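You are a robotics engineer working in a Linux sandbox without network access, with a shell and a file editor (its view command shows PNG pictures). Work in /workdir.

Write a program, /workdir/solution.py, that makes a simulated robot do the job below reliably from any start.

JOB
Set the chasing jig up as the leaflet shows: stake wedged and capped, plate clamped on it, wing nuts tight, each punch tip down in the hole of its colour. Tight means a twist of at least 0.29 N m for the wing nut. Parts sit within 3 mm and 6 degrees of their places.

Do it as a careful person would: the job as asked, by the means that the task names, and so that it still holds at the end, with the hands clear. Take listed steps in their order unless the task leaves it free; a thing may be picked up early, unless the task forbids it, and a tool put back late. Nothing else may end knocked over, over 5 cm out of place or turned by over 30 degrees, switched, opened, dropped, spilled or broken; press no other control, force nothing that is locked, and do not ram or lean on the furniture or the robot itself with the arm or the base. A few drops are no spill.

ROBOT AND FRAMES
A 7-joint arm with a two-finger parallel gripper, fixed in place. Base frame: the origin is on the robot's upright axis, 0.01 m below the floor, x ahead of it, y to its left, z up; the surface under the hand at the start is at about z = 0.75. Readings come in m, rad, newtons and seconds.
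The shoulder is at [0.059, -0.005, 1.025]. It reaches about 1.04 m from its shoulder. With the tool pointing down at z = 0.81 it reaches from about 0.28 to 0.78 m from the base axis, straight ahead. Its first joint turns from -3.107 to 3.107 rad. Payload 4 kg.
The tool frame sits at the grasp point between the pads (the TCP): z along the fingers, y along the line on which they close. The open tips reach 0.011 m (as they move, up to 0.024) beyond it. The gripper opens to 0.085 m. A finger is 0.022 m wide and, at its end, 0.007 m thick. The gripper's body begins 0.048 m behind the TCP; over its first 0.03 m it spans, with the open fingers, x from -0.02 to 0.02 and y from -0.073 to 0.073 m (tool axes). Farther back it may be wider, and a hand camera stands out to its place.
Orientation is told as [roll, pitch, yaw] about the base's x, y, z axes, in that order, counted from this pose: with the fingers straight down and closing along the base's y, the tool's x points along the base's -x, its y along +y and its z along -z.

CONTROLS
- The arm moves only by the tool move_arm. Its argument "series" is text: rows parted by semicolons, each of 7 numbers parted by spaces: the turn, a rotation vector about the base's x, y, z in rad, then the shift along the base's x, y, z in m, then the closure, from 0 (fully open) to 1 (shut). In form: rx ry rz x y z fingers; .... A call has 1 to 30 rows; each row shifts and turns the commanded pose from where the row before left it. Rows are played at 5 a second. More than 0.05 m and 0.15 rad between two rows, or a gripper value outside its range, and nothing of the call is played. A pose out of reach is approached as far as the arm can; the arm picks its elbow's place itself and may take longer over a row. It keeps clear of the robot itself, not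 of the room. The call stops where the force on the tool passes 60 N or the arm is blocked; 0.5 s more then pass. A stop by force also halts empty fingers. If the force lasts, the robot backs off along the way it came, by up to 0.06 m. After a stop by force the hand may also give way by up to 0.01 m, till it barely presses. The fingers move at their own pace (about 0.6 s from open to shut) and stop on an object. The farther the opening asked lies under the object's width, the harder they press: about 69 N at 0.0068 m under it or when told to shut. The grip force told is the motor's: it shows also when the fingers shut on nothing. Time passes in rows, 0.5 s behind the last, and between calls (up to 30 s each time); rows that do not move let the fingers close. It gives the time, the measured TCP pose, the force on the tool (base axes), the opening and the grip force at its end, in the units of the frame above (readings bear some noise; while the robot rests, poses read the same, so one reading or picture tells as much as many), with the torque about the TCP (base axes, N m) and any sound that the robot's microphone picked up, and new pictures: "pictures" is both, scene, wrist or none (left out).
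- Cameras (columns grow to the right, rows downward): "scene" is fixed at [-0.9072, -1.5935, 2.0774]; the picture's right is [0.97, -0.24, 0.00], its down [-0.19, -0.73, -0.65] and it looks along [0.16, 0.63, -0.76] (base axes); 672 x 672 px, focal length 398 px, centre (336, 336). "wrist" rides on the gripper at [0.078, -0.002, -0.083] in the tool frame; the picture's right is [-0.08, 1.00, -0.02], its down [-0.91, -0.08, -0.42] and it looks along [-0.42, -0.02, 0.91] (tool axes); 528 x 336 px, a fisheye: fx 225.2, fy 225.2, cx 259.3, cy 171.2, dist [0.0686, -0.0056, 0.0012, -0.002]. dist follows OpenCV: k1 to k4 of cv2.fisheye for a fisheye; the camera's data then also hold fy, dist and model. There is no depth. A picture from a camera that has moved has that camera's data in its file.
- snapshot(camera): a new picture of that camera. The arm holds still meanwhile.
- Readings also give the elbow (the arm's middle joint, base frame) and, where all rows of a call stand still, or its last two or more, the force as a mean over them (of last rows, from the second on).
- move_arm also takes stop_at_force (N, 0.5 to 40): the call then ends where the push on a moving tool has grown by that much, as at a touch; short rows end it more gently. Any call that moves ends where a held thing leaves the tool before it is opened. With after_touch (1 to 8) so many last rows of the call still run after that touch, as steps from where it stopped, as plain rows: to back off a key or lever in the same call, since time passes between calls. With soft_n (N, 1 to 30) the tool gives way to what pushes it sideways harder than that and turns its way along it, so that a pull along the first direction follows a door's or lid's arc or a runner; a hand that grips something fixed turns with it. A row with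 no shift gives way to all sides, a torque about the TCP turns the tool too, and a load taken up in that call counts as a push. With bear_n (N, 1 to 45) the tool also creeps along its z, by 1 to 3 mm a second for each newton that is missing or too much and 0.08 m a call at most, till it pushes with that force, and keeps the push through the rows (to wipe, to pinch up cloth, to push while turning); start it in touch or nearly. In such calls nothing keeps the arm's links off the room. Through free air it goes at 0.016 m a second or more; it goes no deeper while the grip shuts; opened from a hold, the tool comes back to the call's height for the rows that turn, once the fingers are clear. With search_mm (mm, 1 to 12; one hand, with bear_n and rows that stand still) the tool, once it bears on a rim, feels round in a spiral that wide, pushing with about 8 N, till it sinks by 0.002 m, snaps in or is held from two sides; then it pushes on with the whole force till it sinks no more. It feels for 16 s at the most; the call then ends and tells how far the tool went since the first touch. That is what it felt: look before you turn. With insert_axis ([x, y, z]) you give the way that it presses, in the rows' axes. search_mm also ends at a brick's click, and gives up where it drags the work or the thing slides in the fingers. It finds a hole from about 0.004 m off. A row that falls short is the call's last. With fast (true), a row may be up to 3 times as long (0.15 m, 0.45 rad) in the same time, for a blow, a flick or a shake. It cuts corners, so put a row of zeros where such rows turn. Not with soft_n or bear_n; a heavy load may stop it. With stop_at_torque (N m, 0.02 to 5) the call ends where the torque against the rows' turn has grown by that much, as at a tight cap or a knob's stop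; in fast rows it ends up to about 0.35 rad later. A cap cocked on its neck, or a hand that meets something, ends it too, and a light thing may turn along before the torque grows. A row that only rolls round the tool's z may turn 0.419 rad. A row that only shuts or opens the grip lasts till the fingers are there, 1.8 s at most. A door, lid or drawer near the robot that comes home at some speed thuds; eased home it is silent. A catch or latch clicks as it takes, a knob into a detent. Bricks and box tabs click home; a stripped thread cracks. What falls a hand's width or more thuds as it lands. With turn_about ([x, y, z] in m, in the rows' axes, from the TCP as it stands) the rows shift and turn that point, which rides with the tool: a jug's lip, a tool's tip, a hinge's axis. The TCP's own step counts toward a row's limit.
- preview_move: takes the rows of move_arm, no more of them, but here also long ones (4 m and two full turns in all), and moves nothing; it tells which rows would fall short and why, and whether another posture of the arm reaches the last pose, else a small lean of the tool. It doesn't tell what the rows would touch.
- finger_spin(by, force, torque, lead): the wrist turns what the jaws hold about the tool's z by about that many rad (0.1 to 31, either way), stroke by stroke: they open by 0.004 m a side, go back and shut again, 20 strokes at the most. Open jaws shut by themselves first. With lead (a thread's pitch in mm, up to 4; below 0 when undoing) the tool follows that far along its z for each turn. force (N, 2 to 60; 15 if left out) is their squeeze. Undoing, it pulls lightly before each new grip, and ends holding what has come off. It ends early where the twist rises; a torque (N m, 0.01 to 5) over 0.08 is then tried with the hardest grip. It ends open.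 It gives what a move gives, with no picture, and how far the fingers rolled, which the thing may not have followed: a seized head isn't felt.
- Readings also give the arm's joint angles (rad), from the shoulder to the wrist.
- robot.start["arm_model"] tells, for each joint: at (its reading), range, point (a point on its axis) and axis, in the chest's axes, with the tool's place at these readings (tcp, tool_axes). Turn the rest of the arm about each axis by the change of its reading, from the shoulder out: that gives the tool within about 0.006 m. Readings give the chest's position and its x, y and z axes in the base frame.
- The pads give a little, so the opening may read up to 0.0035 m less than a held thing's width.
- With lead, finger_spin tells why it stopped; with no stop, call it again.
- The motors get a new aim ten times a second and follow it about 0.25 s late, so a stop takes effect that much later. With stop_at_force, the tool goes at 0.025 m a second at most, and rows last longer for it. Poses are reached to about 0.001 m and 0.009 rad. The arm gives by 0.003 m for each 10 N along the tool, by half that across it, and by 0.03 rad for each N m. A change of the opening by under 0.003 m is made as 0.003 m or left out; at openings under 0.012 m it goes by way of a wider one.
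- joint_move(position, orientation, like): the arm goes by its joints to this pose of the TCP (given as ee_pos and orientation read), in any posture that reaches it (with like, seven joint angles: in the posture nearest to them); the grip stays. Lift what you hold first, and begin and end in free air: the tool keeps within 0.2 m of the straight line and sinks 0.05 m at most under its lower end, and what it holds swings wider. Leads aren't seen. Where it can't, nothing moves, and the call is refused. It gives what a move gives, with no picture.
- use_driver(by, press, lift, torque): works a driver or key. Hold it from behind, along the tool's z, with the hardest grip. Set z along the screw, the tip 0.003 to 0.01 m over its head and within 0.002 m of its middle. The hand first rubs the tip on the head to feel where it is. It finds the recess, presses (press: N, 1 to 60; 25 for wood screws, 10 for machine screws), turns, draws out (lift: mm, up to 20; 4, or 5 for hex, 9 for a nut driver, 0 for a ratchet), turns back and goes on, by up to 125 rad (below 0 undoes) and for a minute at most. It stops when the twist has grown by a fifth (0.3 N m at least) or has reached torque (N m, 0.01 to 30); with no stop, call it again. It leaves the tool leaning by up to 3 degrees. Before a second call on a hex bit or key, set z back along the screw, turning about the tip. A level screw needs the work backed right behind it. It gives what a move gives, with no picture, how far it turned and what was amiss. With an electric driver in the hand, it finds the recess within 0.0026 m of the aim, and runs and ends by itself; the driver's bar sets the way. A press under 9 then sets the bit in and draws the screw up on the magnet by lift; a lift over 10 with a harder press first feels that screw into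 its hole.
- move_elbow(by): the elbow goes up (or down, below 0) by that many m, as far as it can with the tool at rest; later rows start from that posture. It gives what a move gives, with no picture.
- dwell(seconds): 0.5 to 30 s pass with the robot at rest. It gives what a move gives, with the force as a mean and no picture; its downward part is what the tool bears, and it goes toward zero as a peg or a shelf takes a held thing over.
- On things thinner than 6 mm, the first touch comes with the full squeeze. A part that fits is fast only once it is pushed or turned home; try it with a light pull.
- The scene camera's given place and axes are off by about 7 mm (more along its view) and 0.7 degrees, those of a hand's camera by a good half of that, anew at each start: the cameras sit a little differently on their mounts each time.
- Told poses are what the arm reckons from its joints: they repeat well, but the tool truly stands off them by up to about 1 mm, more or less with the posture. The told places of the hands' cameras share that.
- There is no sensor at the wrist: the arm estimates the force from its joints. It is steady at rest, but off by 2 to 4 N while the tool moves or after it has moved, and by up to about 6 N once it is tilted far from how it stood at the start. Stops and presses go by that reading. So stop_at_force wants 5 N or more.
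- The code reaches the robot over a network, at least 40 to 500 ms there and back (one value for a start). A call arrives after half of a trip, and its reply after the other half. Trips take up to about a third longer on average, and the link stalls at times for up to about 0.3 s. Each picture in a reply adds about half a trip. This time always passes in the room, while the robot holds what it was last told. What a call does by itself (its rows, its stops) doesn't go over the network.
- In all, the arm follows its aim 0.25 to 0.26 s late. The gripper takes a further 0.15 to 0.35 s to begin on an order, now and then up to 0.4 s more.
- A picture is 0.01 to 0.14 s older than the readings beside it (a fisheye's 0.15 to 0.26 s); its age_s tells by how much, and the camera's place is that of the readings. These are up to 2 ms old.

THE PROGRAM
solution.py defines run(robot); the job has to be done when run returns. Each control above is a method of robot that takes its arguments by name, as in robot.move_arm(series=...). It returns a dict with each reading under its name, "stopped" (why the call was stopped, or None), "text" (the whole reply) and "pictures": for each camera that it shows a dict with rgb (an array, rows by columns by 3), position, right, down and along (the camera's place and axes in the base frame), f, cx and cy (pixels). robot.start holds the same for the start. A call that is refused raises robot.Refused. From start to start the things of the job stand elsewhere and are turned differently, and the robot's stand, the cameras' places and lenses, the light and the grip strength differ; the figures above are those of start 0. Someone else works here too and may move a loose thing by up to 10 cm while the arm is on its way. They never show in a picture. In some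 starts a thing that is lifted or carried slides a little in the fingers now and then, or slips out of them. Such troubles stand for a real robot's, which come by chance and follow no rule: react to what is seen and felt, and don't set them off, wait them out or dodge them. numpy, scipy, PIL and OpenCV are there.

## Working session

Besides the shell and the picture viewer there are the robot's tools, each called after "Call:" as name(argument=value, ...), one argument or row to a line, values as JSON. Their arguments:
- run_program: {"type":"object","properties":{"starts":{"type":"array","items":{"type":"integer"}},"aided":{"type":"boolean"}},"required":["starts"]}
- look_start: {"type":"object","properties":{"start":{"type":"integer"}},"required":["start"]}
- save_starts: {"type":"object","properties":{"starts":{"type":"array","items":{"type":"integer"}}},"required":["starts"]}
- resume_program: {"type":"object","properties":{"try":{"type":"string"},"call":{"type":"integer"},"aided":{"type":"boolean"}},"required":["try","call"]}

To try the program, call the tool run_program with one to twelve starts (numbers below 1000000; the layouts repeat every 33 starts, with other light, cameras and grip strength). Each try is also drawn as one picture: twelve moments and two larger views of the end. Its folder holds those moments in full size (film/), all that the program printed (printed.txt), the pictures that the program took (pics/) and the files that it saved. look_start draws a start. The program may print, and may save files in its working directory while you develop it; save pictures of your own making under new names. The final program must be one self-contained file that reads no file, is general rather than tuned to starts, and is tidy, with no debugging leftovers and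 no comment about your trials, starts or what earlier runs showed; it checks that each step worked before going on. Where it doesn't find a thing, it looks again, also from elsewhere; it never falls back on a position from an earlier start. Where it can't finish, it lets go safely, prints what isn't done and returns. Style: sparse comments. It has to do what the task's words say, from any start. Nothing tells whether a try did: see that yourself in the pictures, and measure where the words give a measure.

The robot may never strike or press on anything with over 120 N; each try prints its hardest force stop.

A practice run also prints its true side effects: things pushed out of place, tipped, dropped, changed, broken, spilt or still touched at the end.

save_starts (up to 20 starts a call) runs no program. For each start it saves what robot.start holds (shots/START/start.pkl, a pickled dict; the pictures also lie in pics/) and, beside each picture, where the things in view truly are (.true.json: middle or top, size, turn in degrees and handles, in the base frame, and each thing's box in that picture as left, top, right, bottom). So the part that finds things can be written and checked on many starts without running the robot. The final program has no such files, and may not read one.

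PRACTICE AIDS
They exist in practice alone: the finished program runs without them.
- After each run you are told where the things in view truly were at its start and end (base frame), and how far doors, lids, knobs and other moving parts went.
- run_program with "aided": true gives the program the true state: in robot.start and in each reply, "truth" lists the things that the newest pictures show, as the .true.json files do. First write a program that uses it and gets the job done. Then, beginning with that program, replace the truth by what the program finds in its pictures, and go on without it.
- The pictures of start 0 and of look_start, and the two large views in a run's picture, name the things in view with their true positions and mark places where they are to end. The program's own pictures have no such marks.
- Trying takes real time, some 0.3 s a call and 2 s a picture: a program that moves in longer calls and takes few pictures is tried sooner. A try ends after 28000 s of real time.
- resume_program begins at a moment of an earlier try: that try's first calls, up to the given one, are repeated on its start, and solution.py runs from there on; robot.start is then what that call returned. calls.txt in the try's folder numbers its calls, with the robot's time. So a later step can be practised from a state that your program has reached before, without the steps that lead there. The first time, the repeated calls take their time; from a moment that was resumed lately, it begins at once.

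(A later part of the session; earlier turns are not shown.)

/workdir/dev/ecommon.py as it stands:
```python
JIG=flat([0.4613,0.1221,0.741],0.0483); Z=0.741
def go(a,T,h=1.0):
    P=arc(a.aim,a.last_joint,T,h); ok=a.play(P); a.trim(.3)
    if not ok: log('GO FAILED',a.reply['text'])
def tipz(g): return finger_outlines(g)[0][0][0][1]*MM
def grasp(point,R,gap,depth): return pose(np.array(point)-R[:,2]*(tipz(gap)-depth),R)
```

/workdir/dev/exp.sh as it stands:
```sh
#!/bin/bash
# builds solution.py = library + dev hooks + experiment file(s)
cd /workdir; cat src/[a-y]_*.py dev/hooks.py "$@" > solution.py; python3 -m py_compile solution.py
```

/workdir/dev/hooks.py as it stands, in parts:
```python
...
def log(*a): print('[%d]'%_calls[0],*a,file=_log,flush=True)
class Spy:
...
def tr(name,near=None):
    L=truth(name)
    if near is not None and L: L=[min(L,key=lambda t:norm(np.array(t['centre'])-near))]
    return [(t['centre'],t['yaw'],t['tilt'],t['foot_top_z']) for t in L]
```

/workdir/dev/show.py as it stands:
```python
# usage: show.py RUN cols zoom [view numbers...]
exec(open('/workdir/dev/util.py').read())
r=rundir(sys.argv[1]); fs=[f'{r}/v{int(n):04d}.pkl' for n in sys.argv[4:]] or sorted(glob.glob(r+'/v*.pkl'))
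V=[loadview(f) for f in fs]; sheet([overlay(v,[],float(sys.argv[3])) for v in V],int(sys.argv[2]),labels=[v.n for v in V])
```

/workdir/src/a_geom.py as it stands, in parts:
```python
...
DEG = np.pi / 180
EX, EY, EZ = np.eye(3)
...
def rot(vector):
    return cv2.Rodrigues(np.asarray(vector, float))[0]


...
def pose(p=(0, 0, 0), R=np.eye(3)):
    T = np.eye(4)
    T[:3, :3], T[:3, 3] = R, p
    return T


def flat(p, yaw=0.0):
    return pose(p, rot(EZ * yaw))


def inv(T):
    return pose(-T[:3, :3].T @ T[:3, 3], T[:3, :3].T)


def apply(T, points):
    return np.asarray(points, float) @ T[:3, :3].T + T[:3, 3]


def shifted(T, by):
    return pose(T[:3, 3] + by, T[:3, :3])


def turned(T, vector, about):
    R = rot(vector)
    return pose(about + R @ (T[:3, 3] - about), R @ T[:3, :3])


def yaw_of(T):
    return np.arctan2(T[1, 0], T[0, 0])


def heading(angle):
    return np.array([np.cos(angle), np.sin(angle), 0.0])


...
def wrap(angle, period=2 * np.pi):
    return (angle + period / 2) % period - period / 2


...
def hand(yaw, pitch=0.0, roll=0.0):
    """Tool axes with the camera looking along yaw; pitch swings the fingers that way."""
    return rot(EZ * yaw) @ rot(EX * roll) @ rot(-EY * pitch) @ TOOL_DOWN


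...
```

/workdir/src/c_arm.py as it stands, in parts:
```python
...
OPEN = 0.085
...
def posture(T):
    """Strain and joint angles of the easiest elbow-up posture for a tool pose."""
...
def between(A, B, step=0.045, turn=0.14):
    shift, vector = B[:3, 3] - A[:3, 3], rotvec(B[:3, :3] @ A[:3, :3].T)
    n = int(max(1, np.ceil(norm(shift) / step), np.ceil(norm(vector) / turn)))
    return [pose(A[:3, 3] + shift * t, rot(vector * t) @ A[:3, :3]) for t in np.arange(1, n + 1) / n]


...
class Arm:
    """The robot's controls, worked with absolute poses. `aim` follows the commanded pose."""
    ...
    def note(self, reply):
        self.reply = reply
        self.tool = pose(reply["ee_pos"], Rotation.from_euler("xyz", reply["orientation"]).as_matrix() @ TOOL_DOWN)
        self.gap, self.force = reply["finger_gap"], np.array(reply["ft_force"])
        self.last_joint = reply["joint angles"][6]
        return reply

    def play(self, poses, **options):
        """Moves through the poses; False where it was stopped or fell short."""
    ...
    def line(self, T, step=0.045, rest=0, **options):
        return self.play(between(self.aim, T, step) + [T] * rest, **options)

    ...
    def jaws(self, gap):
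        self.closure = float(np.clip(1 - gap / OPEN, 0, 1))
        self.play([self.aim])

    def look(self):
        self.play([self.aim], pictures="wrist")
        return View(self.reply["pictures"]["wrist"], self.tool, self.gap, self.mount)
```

View /workdir/pics/m.png

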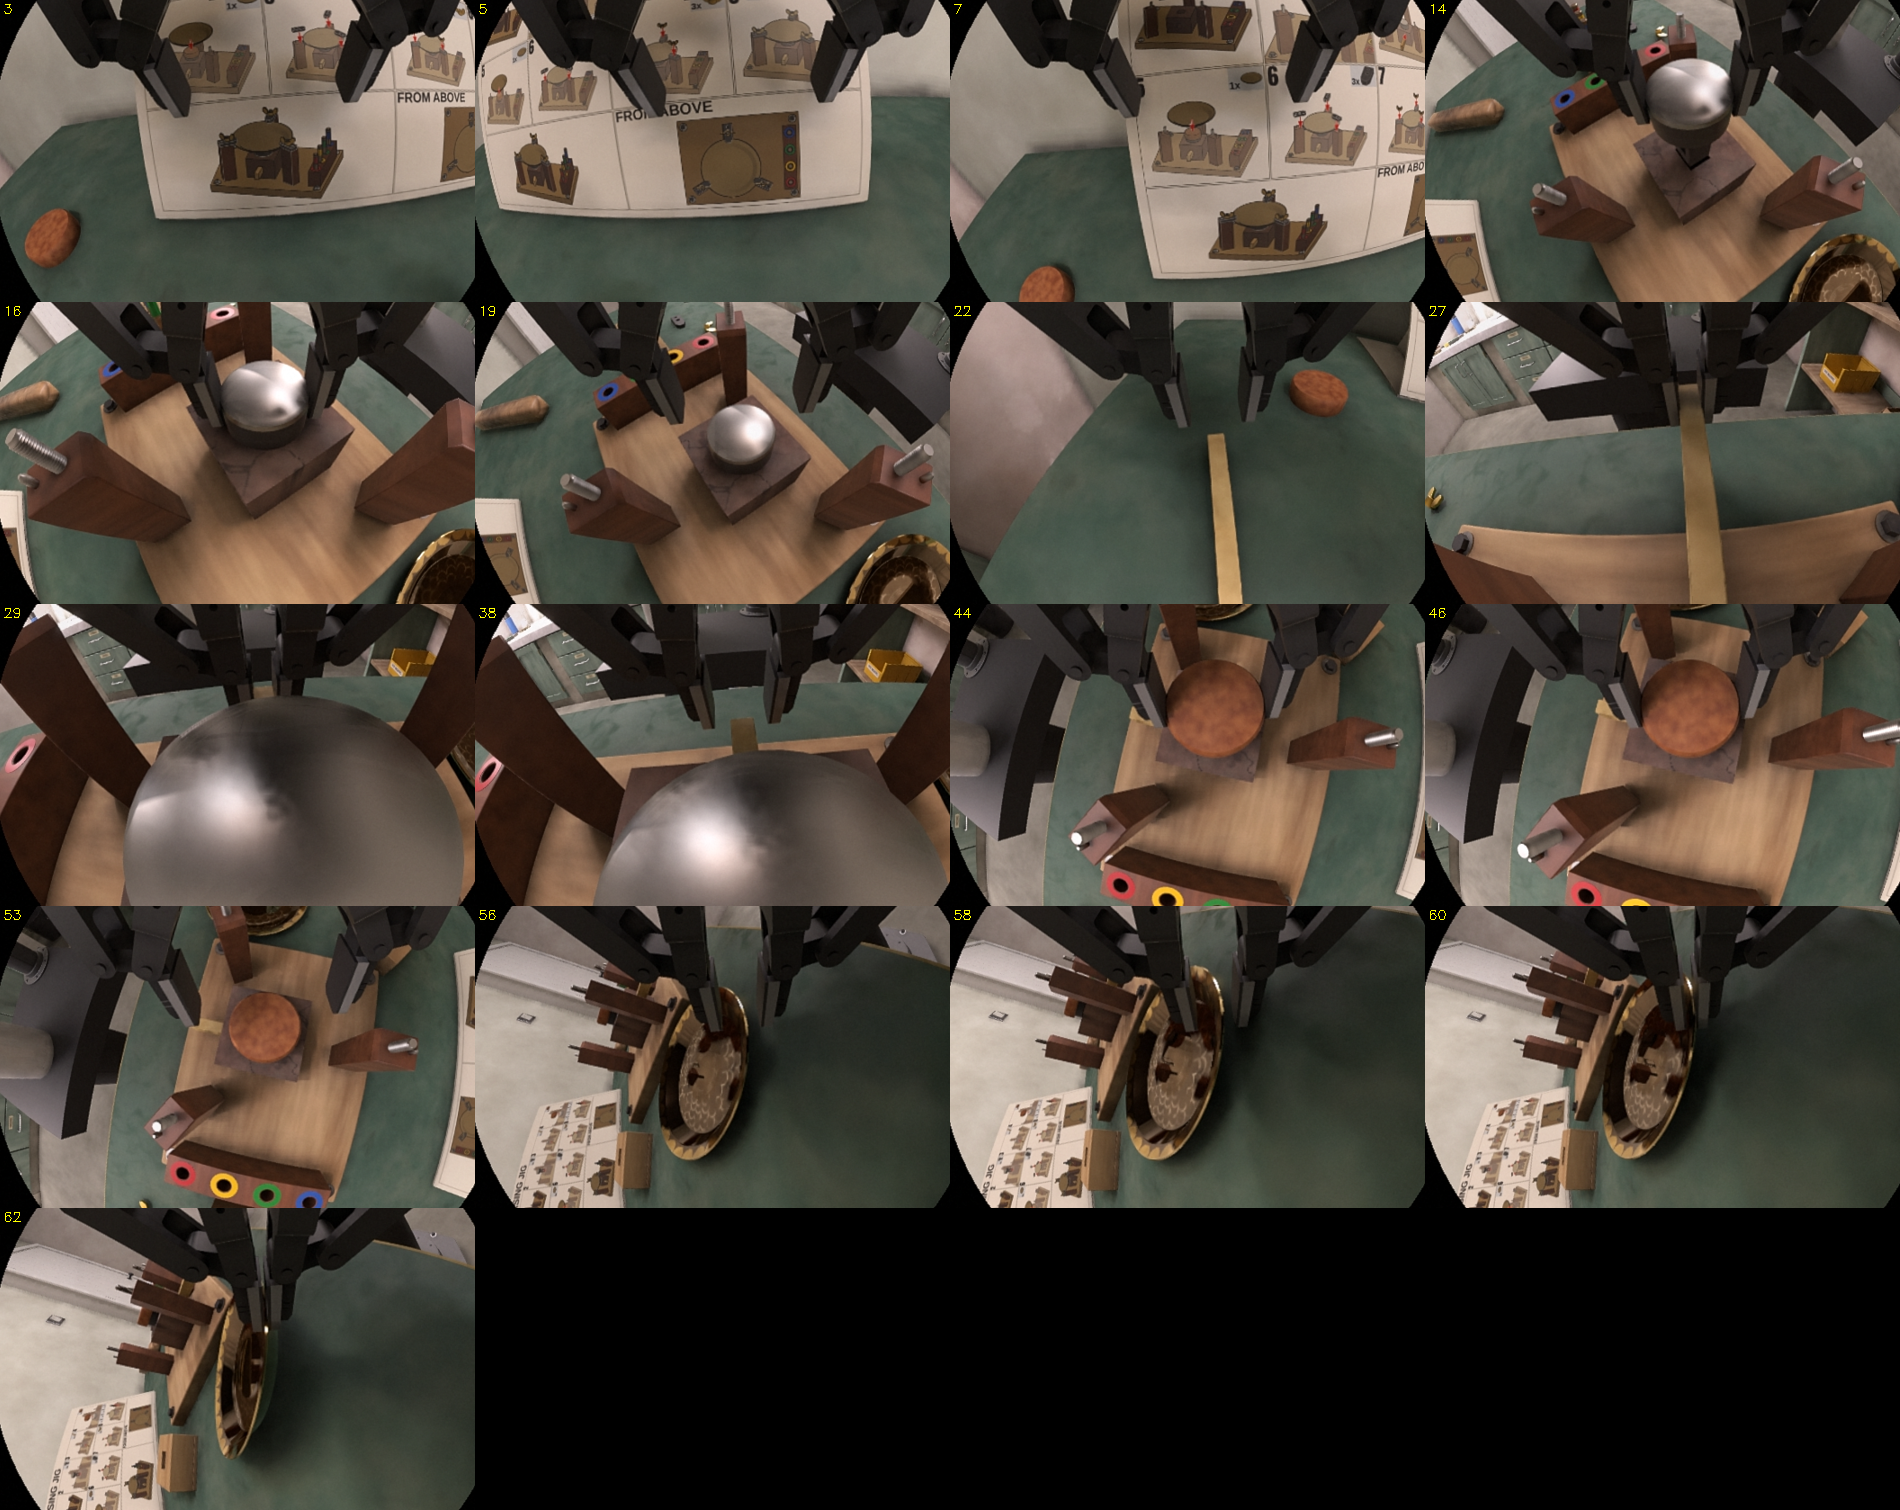

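```bash
cd /workdir; cat > dev/e4.py <<'E'
def run(robot):
    a=Arm(Spy(robot)); jy=yaw_of(JIG); a.closure=1.0
    PL=pose([0.388,0.345,0.767],rot(EZ*-120*DEG)@rot(-EX*18*DEG)); H=inv(a.tool)@PL
    P=flat(apply(JIG,[0,0,0.122]),-200*DEG)@inv(H); log(P,posture(P))
    go(a,shifted(P,EZ*0.05),1.0); a.look(); log(tr('plate'),a.gap)
    c=np.array(tr('plate')[0][0]); P=shifted(P,(JIG[:3,3]-c)*[1,1,0])
    a.line(shifted(P,EZ*0.02),0.005); a.line(shifted(P,-EZ*0.001),0.002,stop_at_force=6); a.look(); log('down',tr('plate'),a.tool[:3,3]-P[:3,3],a.force)
    a.jaws(0.016); log(tr('plate')); a.line(shifted(a.aim,-P[:3,2]*0.03),0.003); log(tr('plate'))
    a.jaws(0.036); go(a,pose(apply(JIG,[-0.03,0,0.22]),hand(np.pi))); a.look(); log(tr('plate'))
    D=flat([0.444,-0.419,Z],107*DEG)@pose([0.0015,0,0])
    G=grasp(apply(D,[0,0,0.005]),hand(107*DEG),0.021,0.0035); H=inv(G)@D
    go(a,shifted(G,EZ*0.03)); a.line(G,0.01); a.jaws(0); log(a.gap)
    P=JIG@flat([0,0,0],-120*DEG)@pose([0.0953,0,0.131])@inv(H); st=P[:3,3]
    go(a,shifted(P,EZ*0.03)); a.look(); log(tr('dog',st))
    a.line(shifted(P,-EZ*0.003),0.002,stop_at_force=6); a.look(); log('down',tr('dog',st),a.tool[:3,3]-P[:3,3],a.force,tr('plate'))
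    a.jaws(0.034); a.line(shifted(a.aim,EZ*0.04)); a.look(); log(tr('dog',st),tr('plate'))
    n=heading(92*DEG); c=np.array([0.579,-0.271,Z+0.0077])+n*0.006
    G=grasp(c+EZ*0.001,hand(-88*DEG,20*DEG),0.038,0.004)
    a.jaws(0.052); go(a,shifted(G,EZ*0.04)); a.line(G,0.01); a.jaws(0); log(a.gap)
    s=np.array([0.60,-0.40,Z+0.016])
    P=grasp(s,hand(-147*DEG,-50*DEG),0.038,0.004)
    go(a,shifted(P,EZ*0.01),0.88); a.look()
    a.line(shifted(P,EZ*0.003),0.002,stop_at_force=5); log('down',tr('nut',s),a.force); a.jaws(0.052); a.line(shifted(P,EZ*0.04),0.01); log('stood',tr('nut',s))
    c,yaw,_,_=tr('nut',s)[0]; yaw=yaw*DEG+np.pi/2; yaw=-147*DEG+wrap(yaw+147*DEG,np.pi)
    G=grasp([c[0],c[1],Z+0.015],hand(yaw),0.038,0.008)
    go(a,shifted(G,EZ*0.03),0.85); a.line(G,0.01); a.jaws(0)
    st=apply(JIG,heading(-120*DEG)*0.0953+EZ*0.1545)
    P=grasp(st+EZ*0.015,hand(-80*DEG),0.038,0.008)
    go(a,shifted(P,EZ*0.005),1.0); a.look(); log('over',tr('nut',st))
    a.play([a.aim]*5,bear_n=6); log('bear',tr('nut',st),a.tool[:3,3]-P[:3,3],a.force)
    a.play(between(a.aim,turned(a.aim,-EZ*3.1,a.aim[:3,3])),bear_n=5); log('turn',tr('nut',st),a.tool[:3,3]-P[:3,3],a.force)
    for i in range(4):
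        d=a.note(a.robot.finger_spin(by=20,force=20,torque=0.45,lead=1.2)); a.aim=a.tool; log(tr('nut',st),tr('dog',st),tr('plate'))
    a.closure=1-a.gap/OPEN; a.look()
E
dev/exp.sh dev/ecommon.py dev/e4.py
```

```text
(no output)
```

Call:
resume_program(
  try="011_start4",
  call=62,
  aided=true,
)

```text
start 4: the program ran to its end; ended at 472 s after 50 calls; force stops 0; side effects: cb dog1 on the floor; the hand isn't clear of cb nut2; picture: runs/012_start4/film.png
truly, at the start (base frame, m): round steel stake middle [0.642, 0.143, 0.778], turned 40.0 degrees; pale wedge middle [0.564, 0.533, 0.751], turned 111.0 degrees; leather cap middle [0.713, 0.476, 0.75], turned 64.0 degrees; fish scale plate middle [0.392, 0.344, 0.75], turned -87.0 degrees; clamp dog middle [0.391, -0.248, 0.746], turned -92.0 degrees; clamp dog middle [0.444, -0.419, 0.746], turned 107.0 degrees; clamp dog middle [0.429, -0.324, 0.746], turned -168.0 degrees; red banded punch middle [0.486, -0.24, 0.794], turned 153.0 degrees; yellow banded punch middle [0.485, -0.197, 0.794], turned -121.0 degrees; green banded punch middle [0.484, -0.111, 0.794], turned -101.0 degrees; blue banded punch middle [0.485, -0.154, 0.794], turned -74.0 degrees; wing nut middle [0.351, -0.173, 0.749], turned -106.0 degrees; wing nut middle [0.579, -0.089, 0.749], turned 122.0 degrees; wing nut middle [0.579, -0.271, 0.749], turned -178.0 degrees; punch stand middle [0.485, -0.175, 0.766], turned -89.0 degrees
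truly, at the end (base frame, m): round steel stake middle [0.462, 0.122, 0.81], turned 92.0 degrees; pale wedge middle [0.443, 0.121, 0.795], turned -87.0 degrees; leather cap middle [0.461, 0.122, 0.845], turned -41.0 degrees; fish scale plate middle [0.528, 0.053, 0.806], turned -179.0 degrees; clamp dog middle [0.391, -0.248, 0.746], turned -92.0 degrees; clamp dog middle [0.399, -0.355, 0.746], turned 108.0 degrees; green banded punch middle [0.444, -0.367, 0.794], turned -94.0 degrees; wing nut middle [0.351, -0.173, 0.749], turned -106.0 degrees; wing nut middle [0.579, -0.089, 0.749], turned 122.0 degrees; wing nut middle [0.418, 0.037, 0.892], turned 8.0 degrees; stake keeper middle [0.596, 0.322, 0.76], turned -123.0 degrees
```

```bash
cd /workdir; r=$(ls -d runs/* | tail -1); cat $r/log.txt; grep -E "finger_spin|bear_n" $r/trace.txt; python3 dev/show.py 12 3 1
```

```text
[0] [[ 0.9395 -0.1385 -0.3133  0.4935]
 [-0.3426 -0.3793 -0.8595  0.2074]
 [ 0.0002  0.9149 -0.4038  0.8778]
 [ 0.      0.      0.      1.    ]] (np.float64(inf), array([ 0.5651,  1.4554, -0.8447,  0.5151,  1.256 ,  2.4477, -1.1549]))
[1] GO FAILED time: 135.3
ee_pos: [0.4614, 0.2567, 0.9996]
orientation: [1.026, -0.04, 3.089]
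ft_force: [0.2, 1.8, -0.7]
torque: [0.09, -0.08, 0.06]
finger_gap: 0.0029
grip_force: 30.3
joint angles: [1.175, 1.154, 0.967, 0.787, 0.038, 2.046, -0.384]
elbow: [0.217, 0.3541, 1.1911]
out of reach, approached as far as the arm can: row 20 (row 20: joint 6 at its end (1 is at the shoulder); short by 0.012 m and 0.07 rad)
joints allow a turn about the tool's z of: [2.793, -3.491]
chest position: [-0.0, 0.0001, 1.0247]
chest axes: [[1.0, 0.0, 0.0], [0.0, 1.0, 0.0], [0.0, 0.0, 1.0]]
[2] [([0.455, 0.17, 0.969], -152.0, 12, [0.939, 0.999])] 0.0029
[5] down [([0.469, 0.077, 0.885], -170.0, 17, [0.845, 0.925])] [ 0.0017  0.0014 -0.0005] [4.  4.7 2.3]
[6] [([0.478, 0.076, 0.863], -162.0, 31, [0.799, 0.926])]
[7] [([0.528, 0.054, 0.806], -180.0, 37, [0.737, 0.875])]
[9] GO FAILED time: 152.7
ee_pos: [0.5115, 0.1862, 0.904]
orientation: [1.108, 0.033, 2.845]
ft_force: [0.4, 1.8, -0.7]
torque: [-0.08, -0.05, 0.1]
finger_gap: 0.036
grip_force: 0.0
joint angles: [0.953, 1.36, 0.965, 0.689, -0.051, 2.051, -0.562]
elbow: [0.3061, 0.3321, 1.108]
out of reach, approached as far as the arm can: row 1 (row 1: joint 6 at its end (1 is at the shoulder); short by 0.024 m and 0.017 rad)
joints allow a turn about the tool's z of: [2.443, -3.665]
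chest position: [-0.0, 0.0001, 1.0247]
chest axes: [[1.0, 0.0, 0.0], [0.0, 1.0, 0.0], [0.0, 0.0, 1.0]]
[10] [([0.528, 0.054, 0.806], -180.0, 37, [0.737, 0.875])]
[11] GO FAILED time: 154.2
ee_pos: [0.5119, 0.1871, 0.915]
orientation: [1.096, 0.037, 2.843]
ft_force: [1.1, 1.5, -1.5]
torque: [-0.14, 0.09, -0.07]
finger_gap: 0.036
grip_force: 0.0
joint angles: [0.955, 1.339, 0.967, 0.691, -0.044, 2.054, -0.555]
elbow: [0.3041, 0.3299, 1.1171]
out of reach, approached as far as the arm can: row 1 (row 1: joint 6 at its end (1 is at the shoulder); short by 0.02 m and 0.017 rad)
joints allow a turn about the tool's z of: [2.618, -3.665]
chest position: [-0.0, 0.0001, 1.0247]
chest axes: [[1.0, 0.0, 0.0], [0.0, 1.0, 0.0], [0.0, 0.0, 1.0]]
[15] 0.0715
[16] GO FAILED time: 175.3
ee_pos: [0.4421, -0.4172, 0.89]
orientation: [0.002, 0.002, 1.862]
ft_force: [1.2, 1.5, 0.6]
torque: [-0.19, 0.17, 0.09]
finger_gap: 0.0
grip_force: 29.0
joint angles: [-0.429, 0.833, 0.798, 1.306, -0.592, 1.241, -0.033]
elbow: [0.3429, -0.1379, 1.3039]
joints allow a turn about the tool's z of: [3.316, -4.014]
chest position: [-0.0, -0.0002, 1.0247]
chest axes: [[1.0, 0.0, 0.0], [0.0, 1.0, 0.0], [0.0, 0.0, 1.0]]
stopped in row 4: the held thing left the tool; the commanded pose is now the measured one
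[17] [([0.391, -0.248, 0.746], -92.0, 0, [0.741, 0.751])]
[26] down [([0.391, -0.248, 0.746], -92.0, 0, [0.741, 0.751])] [ 0.005  -0.0304 -0.0071] [ 3.4 -1.   0.7] [([0.528, 0.053, 0.806], -179.0, 37, [0.737, 0.874])]
[29] [([0.391, -0.248, 0.746], -92.0, 0, [0.741, 0.751])] [([0.528, 0.053, 0.806], -179.0, 37, [0.737, 0.874])]
[33] 0.0387
[36] down [([0.597, -0.401, 0.753], 124.0, 21, [0.741, 0.765])] [-1.9  0.1  5.6]
[38] stood [([0.594, -0.404, 0.751], 122.0, 0, [0.741, 0.761])]
[43] over [([0.417, 0.038, 0.911], -170.0, 0, [0.901, 0.922])]
[44] bear [([0.417, 0.038, 0.905], -170.0, 0, [0.895, 0.915])] [-0.0005  0.     -0.0011] [1.5 0.5 0.9]
[45] turn [([0.418, 0.037, 0.899], 13.0, 0, [0.889, 0.91])] [-0.0004  0.0008 -0.0066] [2.4 2.1 3.6]
[46] [([0.418, 0.037, 0.896], -137.0, 0, [0.886, 0.907])] [([0.391, -0.248, 0.746], -92.0, 0, [0.741, 0.751])] [([0.528, 0.053, 0.806], -179.0, 37, [0.737, 0.874])]
[47] [([0.418, 0.037, 0.894], -137.0, 0, [0.884, 0.904])] [([0.391, -0.248, 0.746], -92.0, 0, [0.741, 0.751])] [([0.528, 0.053, 0.806], -179.0, 37, [0.737, 0.874])]
[48] [([0.418, 0.037, 0.892], 8.0, 0, [0.882, 0.902])] [([0.391, -0.248, 0.746], -92.0, 0, [0.741, 0.751])] [([0.528, 0.053, 0.806], -179.0, 37, [0.737, 0.874])]
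[49] [([0.418, 0.037, 0.892], 8.0, 0, [0.882, 0.902])] [([0.391, -0.248, 0.746], -92.0, 0, [0.741, 0.751])] [([0.528, 0.053, 0.806], -179.0, 37, [0.737, 0.874])]
44 move_arm {'bear_n': 6, 'n': 5, 'd': [0.0, 0.0, 0.0], 'g': 0.0} -> ee_pos=[0.4172, 0.0374, 0.9243] orientation=[-0.005, 0.0, -1.396] ft_force=[1.5, 0.5, 0.9] mean force=[1.22, 0.58, 0.92] torque=[-0.12, 0.16, 0.11] finger_gap=0.0387 grip_force=36.2 joint angles=[0.049, 0.278, -0.066, 1.965, 0.024, 0.904, 1.618] joints allow=[6.109, -2.793]
45 move_arm {'bear_n': 5, 'n': 23, 'd': [0.0, 0.0, 0.0], 'g': 0.0} -> ee_pos=[0.4173, 0.0382, 0.9188] orientation=[-0.007, -0.002, 1.787] ft_force=[2.4, 2.1, 3.6] torque=[-0.05, 0.16, 0.19] finger_gap=0.0387 grip_force=36.1 joint angles=[0.525, 0.297, 0.536, 2.0, -0.197, 0.888, -1.239] joints allow=[2.967, -5.934]
46 finger_spin {'by': 20, 'force': 20, 'torque': 0.45, 'lead': 1.2} -> ee_pos=[0.418, 0.0374, 0.9161] orientation=[0.0, -0.002, -0.82] ft_force=[1.2, 0.2, 1.1] mean force=[1.17, 0.05, 1.1] torque=[0.01, 0.13, 0.07] finger_gap=0.0576 grip_force=0.0 joint angles=[1.072, 0.846, 1.67, 2.012, -0.869, 1.351, -3.061] fingers roll=15.184 strokes=6
47 finger_spin {'by': 20, 'force': 20, 'torque': 0.45, 'lead': 1.2} -> ee_pos=[0.4181, 0.0376, 0.9141] orientation=[-0.004, 0.007, -0.819] ft_force=[1.1, 0.8, 0.8] mean force=[1.05, 0.73, 0.6] torque=[-0.06, 0.27, 0.11] finger_gap=0.0576 grip_force=0.0 joint angles=[1.059, 0.853, 1.662, 2.009, -0.873, 1.358, -3.056] fingers roll=12.566 strokes=5
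48 finger_spin {'by': 20, 'force': 20, 'torque': 0.45, 'lead': 1.2} -> stopped=the grip shut on nothing ee_pos=[0.4178, 0.0376, 0.9092] orientation=[0.009, 0.001, 2.848] ft_force=[0.2, 0.4, 1.2] mean force=[0.18, 0.29, 1.32] torque=[-0.06, 0.16, 0.27] finger_gap=0.0147 grip_force=35.4 joint angles=[0.559, 0.326, 0.574, 2.007, -0.22, 0.871, -0.157] fingers roll=10.088 strokes=5
49 finger_spin {'by': 20, 'force': 20, 'torque': 0.45, 'lead': 1.2} -> stopped=the twist at the wrist rose to the torque asked for ee_pos=[0.4174, 0.0376, 0.9092] orientation=[0.007, 0.0, 2.843] ft_force=[0.9, 0.1, 1.4] mean force=[0.86, 0.09, 1.43] torque=[0.05, 0.18, 0.1] finger_gap=0.0227 grip_force=0.0 joint angles=[0.55, 0.325, 0.565, 2.009, -0.216, 0.871, -0.166] fingers roll=0.017 strokes=2
```

```bash
cd /workdir && ls && ls src dev runs && cat src/a_geom.py
```

```text
__pycache__
dev
pics
runs
shots
solution.py
src
start0
tab.py
dev:
base0.py
e1.py
e2.py
e3.py
e4.py
ecommon.py
exp.sh
fitjig.py
fitjig2.py
hooks.py
j4.pkl
mont.py
o.py
show.py
tab2.py
tri.py
util.py

runs:
003_start5
004_start4
005_start4
006_start4
007_start4
008_start4
009_start4
010_start4
011_start4
012_start4

src:
a_geom.py
c_arm.py
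"""Sets up the chasing jig: stake, wedge, cap, plate, dogs, wing nuts, punches.

Everything is found with the wrist camera by fitting shape models to its pictures.
Lengths are in metres; shapes are written in millimetres at scale 1.
"""
import itertools

import cv2
import numpy as np
from scipy import ndimage
from scipy.spatial import ConvexHull
from scipy.spatial.transform import Rotation

MM = 0.001
DEG = np.pi / 180
EX, EY, EZ = np.eye(3)
TOOL_DOWN = np.diag([-1.0, 1.0, -1.0])


# ---------------------------------------------------------------- poses

def rot(vector):
    return cv2.Rodrigues(np.asarray(vector, float))[0]


def rotvec(matrix):
    return Rotation.from_matrix(matrix[:3, :3]).as_rotvec()


def pose(p=(0, 0, 0), R=np.eye(3)):
    T = np.eye(4)
    T[:3, :3], T[:3, 3] = R, p
    return T


def flat(p, yaw=0.0):
    return pose(p, rot(EZ * yaw))


def inv(T):
    return pose(-T[:3, :3].T @ T[:3, 3], T[:3, :3].T)


def apply(T, points):
    return np.asarray(points, float) @ T[:3, :3].T + T[:3, 3]


def shifted(T, by):
    return pose(T[:3, 3] + by, T[:3, :3])


def turned(T, vector, about):
    R = rot(vector)
    return pose(about + R @ (T[:3, 3] - about), R @ T[:3, :3])


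def yaw_of(T):
    return np.arctan2(T[1, 0], T[0, 0])


def heading(angle):
    return np.array([np.cos(angle), np.sin(angle), 0.0])


def bearing(v):
    return np.arctan2(v[1], v[0])


def wrap(angle, period=2 * np.pi):
    return (angle + period / 2) % period - period / 2


def norm(v):
    return np.linalg.norm(v, axis=-1)


def unit(v):
    return v / (norm(v)[..., None] + 1e-12)


def hand(yaw, pitch=0.0, roll=0.0):
    """Tool axes with the camera looking along yaw; pitch swings the fingers that way."""
    return rot(EZ * yaw) @ rot(EX * roll) @ rot(-EY * pitch) @ TOOL_DOWN


# ---------------------------------------------------------------- shapes

def circle(radius, x=0.0, y=0.0, n=24):
    a = (np.arange(n) + 0.5) * 2 * np.pi / n
    return np.c_[np.cos(a), np.sin(a)] * radius / np.cos(np.pi / n) + [x, y]


def rect(x0, x1, y0, y1):
    return np.array([[x0, y0], [x1, y0], [x1, y1], [x0, y1]], float)


def lifted(outline, z):
    return np.c_[outline, np.broadcast_to(z, len(outline))]


class Shape:
    """Convex solids, and points on their edges with the faces that meet there."""

    def __init__(self, step):
        self.step, self.rows, self.corners, self.planes = step, [], [], []

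    def edge(self, a, b, face1, face2, smooth=False):
        n = max(1, int(round(norm(b - a) / self.step)))
        for t in (np.arange(n) + 0.5) / n:
            self.rows.append(np.r_[(a + t * (b - a)) * MM, unit(b - a), face1, face2, smooth])

    def solid(self, corners):
        self.corners.append(corners * MM)
        self.planes.append(np.unique(ConvexHull(corners * MM).equations.round(7), axis=0))

    def prism(self, outline, z0, z1, T=np.eye(4), smooth=False, foot=True, top=True):
        low, high = apply(T, lifted(outline, z0)), apply(T, lifted(outline, z1))
        up = T[:3, 2]
        sides = unit(np.cross(low - np.roll(low, 1, axis=0), up))
        for i in range(len(low)):
            if top:
                self.edge(high[i - 1], high[i], sides[i], up)
            if foot:
                self.edge(low[i - 1], low[i], sides[i], -up)
            self.edge(low[i - 1], high[i - 1], sides[i - 1], sides[i], smooth)
        self.solid(np.vstack([low, high]))

    def mark(self, outline, z, T=np.eye(4)):
        loop = apply(T, lifted(outline, z))
        for i in range(len(loop)):
            self.edge(loop[i - 1], loop[i], T[:3, 2], T[:3, 2])

    def done(self):
        rows = np.array(self.rows)
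        self.points, self.tangents, self.face1, self.face2 = np.split(rows[:, :12], 4, axis=1)
        self.smooth = rows[:, 12] > 0
        return self

    def hides(self, points, eye):
        hidden = np.zeros(len(points), bool)
        for planes in self.planes:
            depth = points @ planes[:, :3].T + planes[:, 3] + 0.2 * MM
            rate = (eye - points) @ planes[:, :3].T
            t = -depth / np.where(np.abs(rate) < 1e-12, 1e-12, rate)
            enter = np.where(rate < 0, t, 0).max(axis=1)
            leave = np.where(rate >= 0, t, 1).min(axis=1)
            hidden |= enter < leave
        return hidden

    def visible(self, eye):
        to_eye = unit(eye - self.points)
        a, b = (to_eye * self.face1).sum(1), (to_eye * self.face2).sum(1)
        outline = a * b < 0
        index = np.flatnonzero(outline | (~self.smooth & (np.minimum(a, b) > 0.12)))
        index = index[~self.hides(self.points[index], eye)]
        return index, outline[index]


def finger_outlines(gap):
    """Outlines (y, z in mm, tool frame) and half widths of the links of one finger."""
    a = np.arctan2(37, 44) - np.arcsin((gap / MM / 2 - 5.7) / 57.5)
    c, s = np.cos(a), np.sin(a)
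    y, tip = gap / MM / 2, 44 * c + 37 * s - 33
    ky, kz = 30.6 + 31.5 * c + 3.7 * s, -83.5 + 31.5 * s - 3.7 * c
    return [
        ([(y, tip), (y + 7.5, tip), (y + 7.5, tip - 38), (y, tip - 38)], 11),
        ([(y + 7, tip - 4), (y + 14, tip - 20), (y + 14, tip - 45), (y + 7, tip - 45)], 8),
        ([(y + 1, tip - 39), (y + 14, tip - 38), (y + 30, tip - 46), (ky + 7, kz + 3),
          (ky + 5, kz - 6), (30, -90), (7, -78)], 19.5),
    ]


def gripper_solids(gap):
    solids = [np.array(list(itertools.product((-30, 30), (-38, 38), (-63, -75)))) * MM]
    for outline, half in finger_outlines(gap):
        for side in (-1, 1):
            solids.append(np.array([(x, side * y, z) for y, z in outline for x in (-half, half)]) * MM)
    return solids


# ---------------------------------------------------------------- pictures

def sample(image, uv):
    """Bilinear samples of an image at an array of pixel positions."""
    spots = uv.reshape(-1, 2).astype(np.float32)
    grid = np.vstack([spots, np.zeros((1024 - len(spots) % 1024, 2), np.float32)]).reshape(-1, 1024, 2)
    values = cv2.remap(image, grid, None, cv2.INTER_LINEAR)
    return values.reshape(-1, *image.shape[2:])[:len(spots)].reshape(uv.shape[:-1] + image.shape[2:])


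class View:
    """A wrist picture. `mount` is the shared correction (shift, turn) of the camera's told place."""

    def __init__(self, picture, tool, gap, mount):
        u, _, vt = np.linalg.svd(np.array([picture["right"], picture["down"], picture["along"]]).T)
        self.told = pose(picture["position"], u @ vt)
        self.tool, self.gap, self.mount = tool, gap, mount
        self.focal = np.array([picture["f"], picture["fy"]])
        self.centre = np.array([picture["cx"], picture["cy"]]) - 0.5
        self.lens = np.r_[np.asarray(picture["dist"])[::-1], 1.0]
        self.rgb = np.asarray(picture["rgb"], np.float32)
        self.clear = self.clear_area()

    def camera(self, mount=None):
        mount = self.mount if mount is None else mount
        return self.told @ pose(mount[:3], rot(mount[3:6]))

    @property
    def eye(self):
        return self.camera()[:3, 3]

    def project(self, points, mount=None):
        q = apply(inv(self.camera(mount)), points)
        r = np.hypot(q[..., 0], q[..., 1]) + 1e-12
        angle = np.minimum(np.arctan2(r, q[..., 2]), 1.5)
        return q[..., :2] * (angle * np.polyval(self.lens, angle ** 2) / r)[..., None] * self.focal + self.centre

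    def rays(self, uv):
        m = (np.asarray(uv, float) - self.centre) / self.focal
        angle = radius = np.minimum(norm(m), 1.45)
        for _ in range(8):
            angle = radius / np.polyval(self.lens, angle ** 2)
        local = np.concatenate([unit(m) * np.sin(angle)[..., None], np.cos(angle)[..., None]], axis=-1)
        return local @ self.camera()[:3, :3].T

    def on_level(self, uv, z):
        rays, eye = self.rays(uv), self.eye
        return eye + rays * ((z - eye[2]) / np.minimum(rays[..., 2], -1e-3))[..., None]

    def cover(self, solids, grow=0):
        """Mask of the pixels that these convex solids cover."""
        mask = np.zeros(self.rgb.shape[:2], np.uint8)
        camera = self.camera()
        steps = np.linspace(0, 1, 8, endpoint=False)[:, None]
        for corners in solids:
            q = apply(inv(camera), corners)
            if q[:, 2].max() < 0.01:
                continue
            q[:, 2] = np.maximum(q[:, 2], 0.003)
            rim = q[cv2.convexHull((q[:, :2] / q[:, 2:]).astype(np.float32), returnPoints=False)[:, 0]]
            loop = rim[:, None] + steps * (np.roll(rim, -1, axis=0) - rim)[:, None]
            uv = self.project(apply(camera, loop.reshape(-1, 3)))
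            cv2.fillPoly(mask, [np.round(uv * 8).astype(np.int32)], 1, shift=3)
        if grow:
            mask = cv2.dilate(mask, cv2.getStructuringElement(cv2.MORPH_ELLIPSE, (2 * grow + 1,) * 2))
        return mask > 0

    def clear_area(self):
        rows, cols = np.indices(self.rgb.shape[:2])
        clear = np.hypot(cols - self.centre[0], rows - self.centre[1]) < 254
        clear[:2] = clear[-2:] = clear[:, :2] = clear[:, -2:] = False
        fingers = [apply(self.tool, s) for s in gripper_solids(self.gap)]
        return (clear & ~self.cover(fingers, 3 if self.mount.any() else 16)).astype(np.float32)

    def find_edges(self, points, tangents, reach):
        """For model edge points: the picture's edge nearby, its normal and a weight."""
        uv = self.project(points)
        along = unit(self.project(points + tangents * 1e-4) - uv)
        normal = along[:, ::-1] * [1, -1]
        offsets = np.arange(-reach - 1, reach + 1.01, 0.5)
        spots = uv[:, None] + offsets[:, None] * normal[:, None]
        profile = sum(sample(self.rgb, spots + k * along[:, None]) for k in (-1, 0, 1)) / 3
        slope = norm(ndimage.gaussian_filter1d(profile, 1.3, axis=1, order=1, mode="nearest")) * 2
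        left, middle, right = slope[:, :-2], slope[:, 1:-1], slope[:, 2:]
        offsets = offsets[1:-1]
        merit = np.sqrt(middle) * ((middle >= left) & (middle > right)) * np.exp(-(offsets / reach) ** 2)
        best = np.arange(len(uv)), merit.argmax(axis=1)
        bend = np.minimum(left[best] - 2 * middle[best] + right[best], -1e-6)
        offset = offsets[best[1]] + np.clip(0.25 * (left[best] - right[best]) / bend, -0.5, 0.5)
        weight = np.clip((middle[best] - 2) / 8, 0, 1) * (merit[best] > 0)
        found = uv + offset[:, None] * normal
        inside = (sample(self.clear, found) > 0.99) & (sample(self.clear, uv) > 0.99)
        return found, normal, weight, inside


class Fit:
    """Robust least squares of a shape's edges against the edges in some views.

    `place(x, view)` gives the shape, its pose, its scale and the camera mount for parameters x;
    `spread` is how far each parameter is expected to lie from its first value.
    """

    def __init__(self, views, place, first, spread, reaches, blocked=None):
        first, spread = np.array(first, float), np.array(spread, float)
        self.views, self.place, self.blocked, self.x = views, place, blocked, first.copy()
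        for reach in reaches:
            matches = self.match(reach)
            self.count = sum(len(m[1]) for m in matches)
            if self.count < 8:
                self.quality, self.sigma = 0.0, spread
                return
            strength = np.concatenate([m[4] for m in matches])
            errors = self.errors(self.x, matches)
            J = np.array([self.errors(self.x + d, matches) - errors for d in np.diag(spread * 1e-4)]).T * 1e4
            step = np.zeros(len(first))
            for tolerance in np.array([1.0, 0.5, 0.3, 0.25]) * reach:
                weight = strength / (1 + ((errors + J @ step) / tolerance) ** 2) ** 2
                H = J.T @ (J * weight[:, None]) + np.eye(len(first))
                step = -np.linalg.solve(H, J.T @ (weight * errors) + (self.x - first) / spread)
            self.x = self.x + step * spread
        self.left = errors + J @ step
        self.quality = np.mean((np.abs(self.left) < 0.8) & (strength > 0.1))
        self.sigma = np.sqrt(np.diag(np.linalg.inv(H))) * spread

    def match(self, reach):
        matches = []
        for view in self.views:
            shape, T, scale, mount = self.place(self.x, view)
            shared, view.mount = view.mount, mount
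            index, _ = shape.visible(apply(inv(T), view.eye) / scale)
            if self.blocked and len(index):
                index = index[~self.blocked(apply(T, shape.points[index] * scale), view.eye)]
            if len(index):
                found, normal, weight, inside = view.find_edges(
                    apply(T, shape.points[index] * scale), shape.tangents[index] @ T[:3, :3].T, reach)
                matches.append((view, index[inside], found[inside], normal[inside], weight[inside]))
            view.mount = shared
        return matches

    def errors(self, x, matches):
        errors = []
        for view, index, found, normal, _ in matches:
            shape, T, scale, mount = self.place(x, view)
            errors.append(((view.project(apply(T, shape.points[index] * scale), mount) - found) * normal).sum(1))
        return np.concatenate(errors)
```

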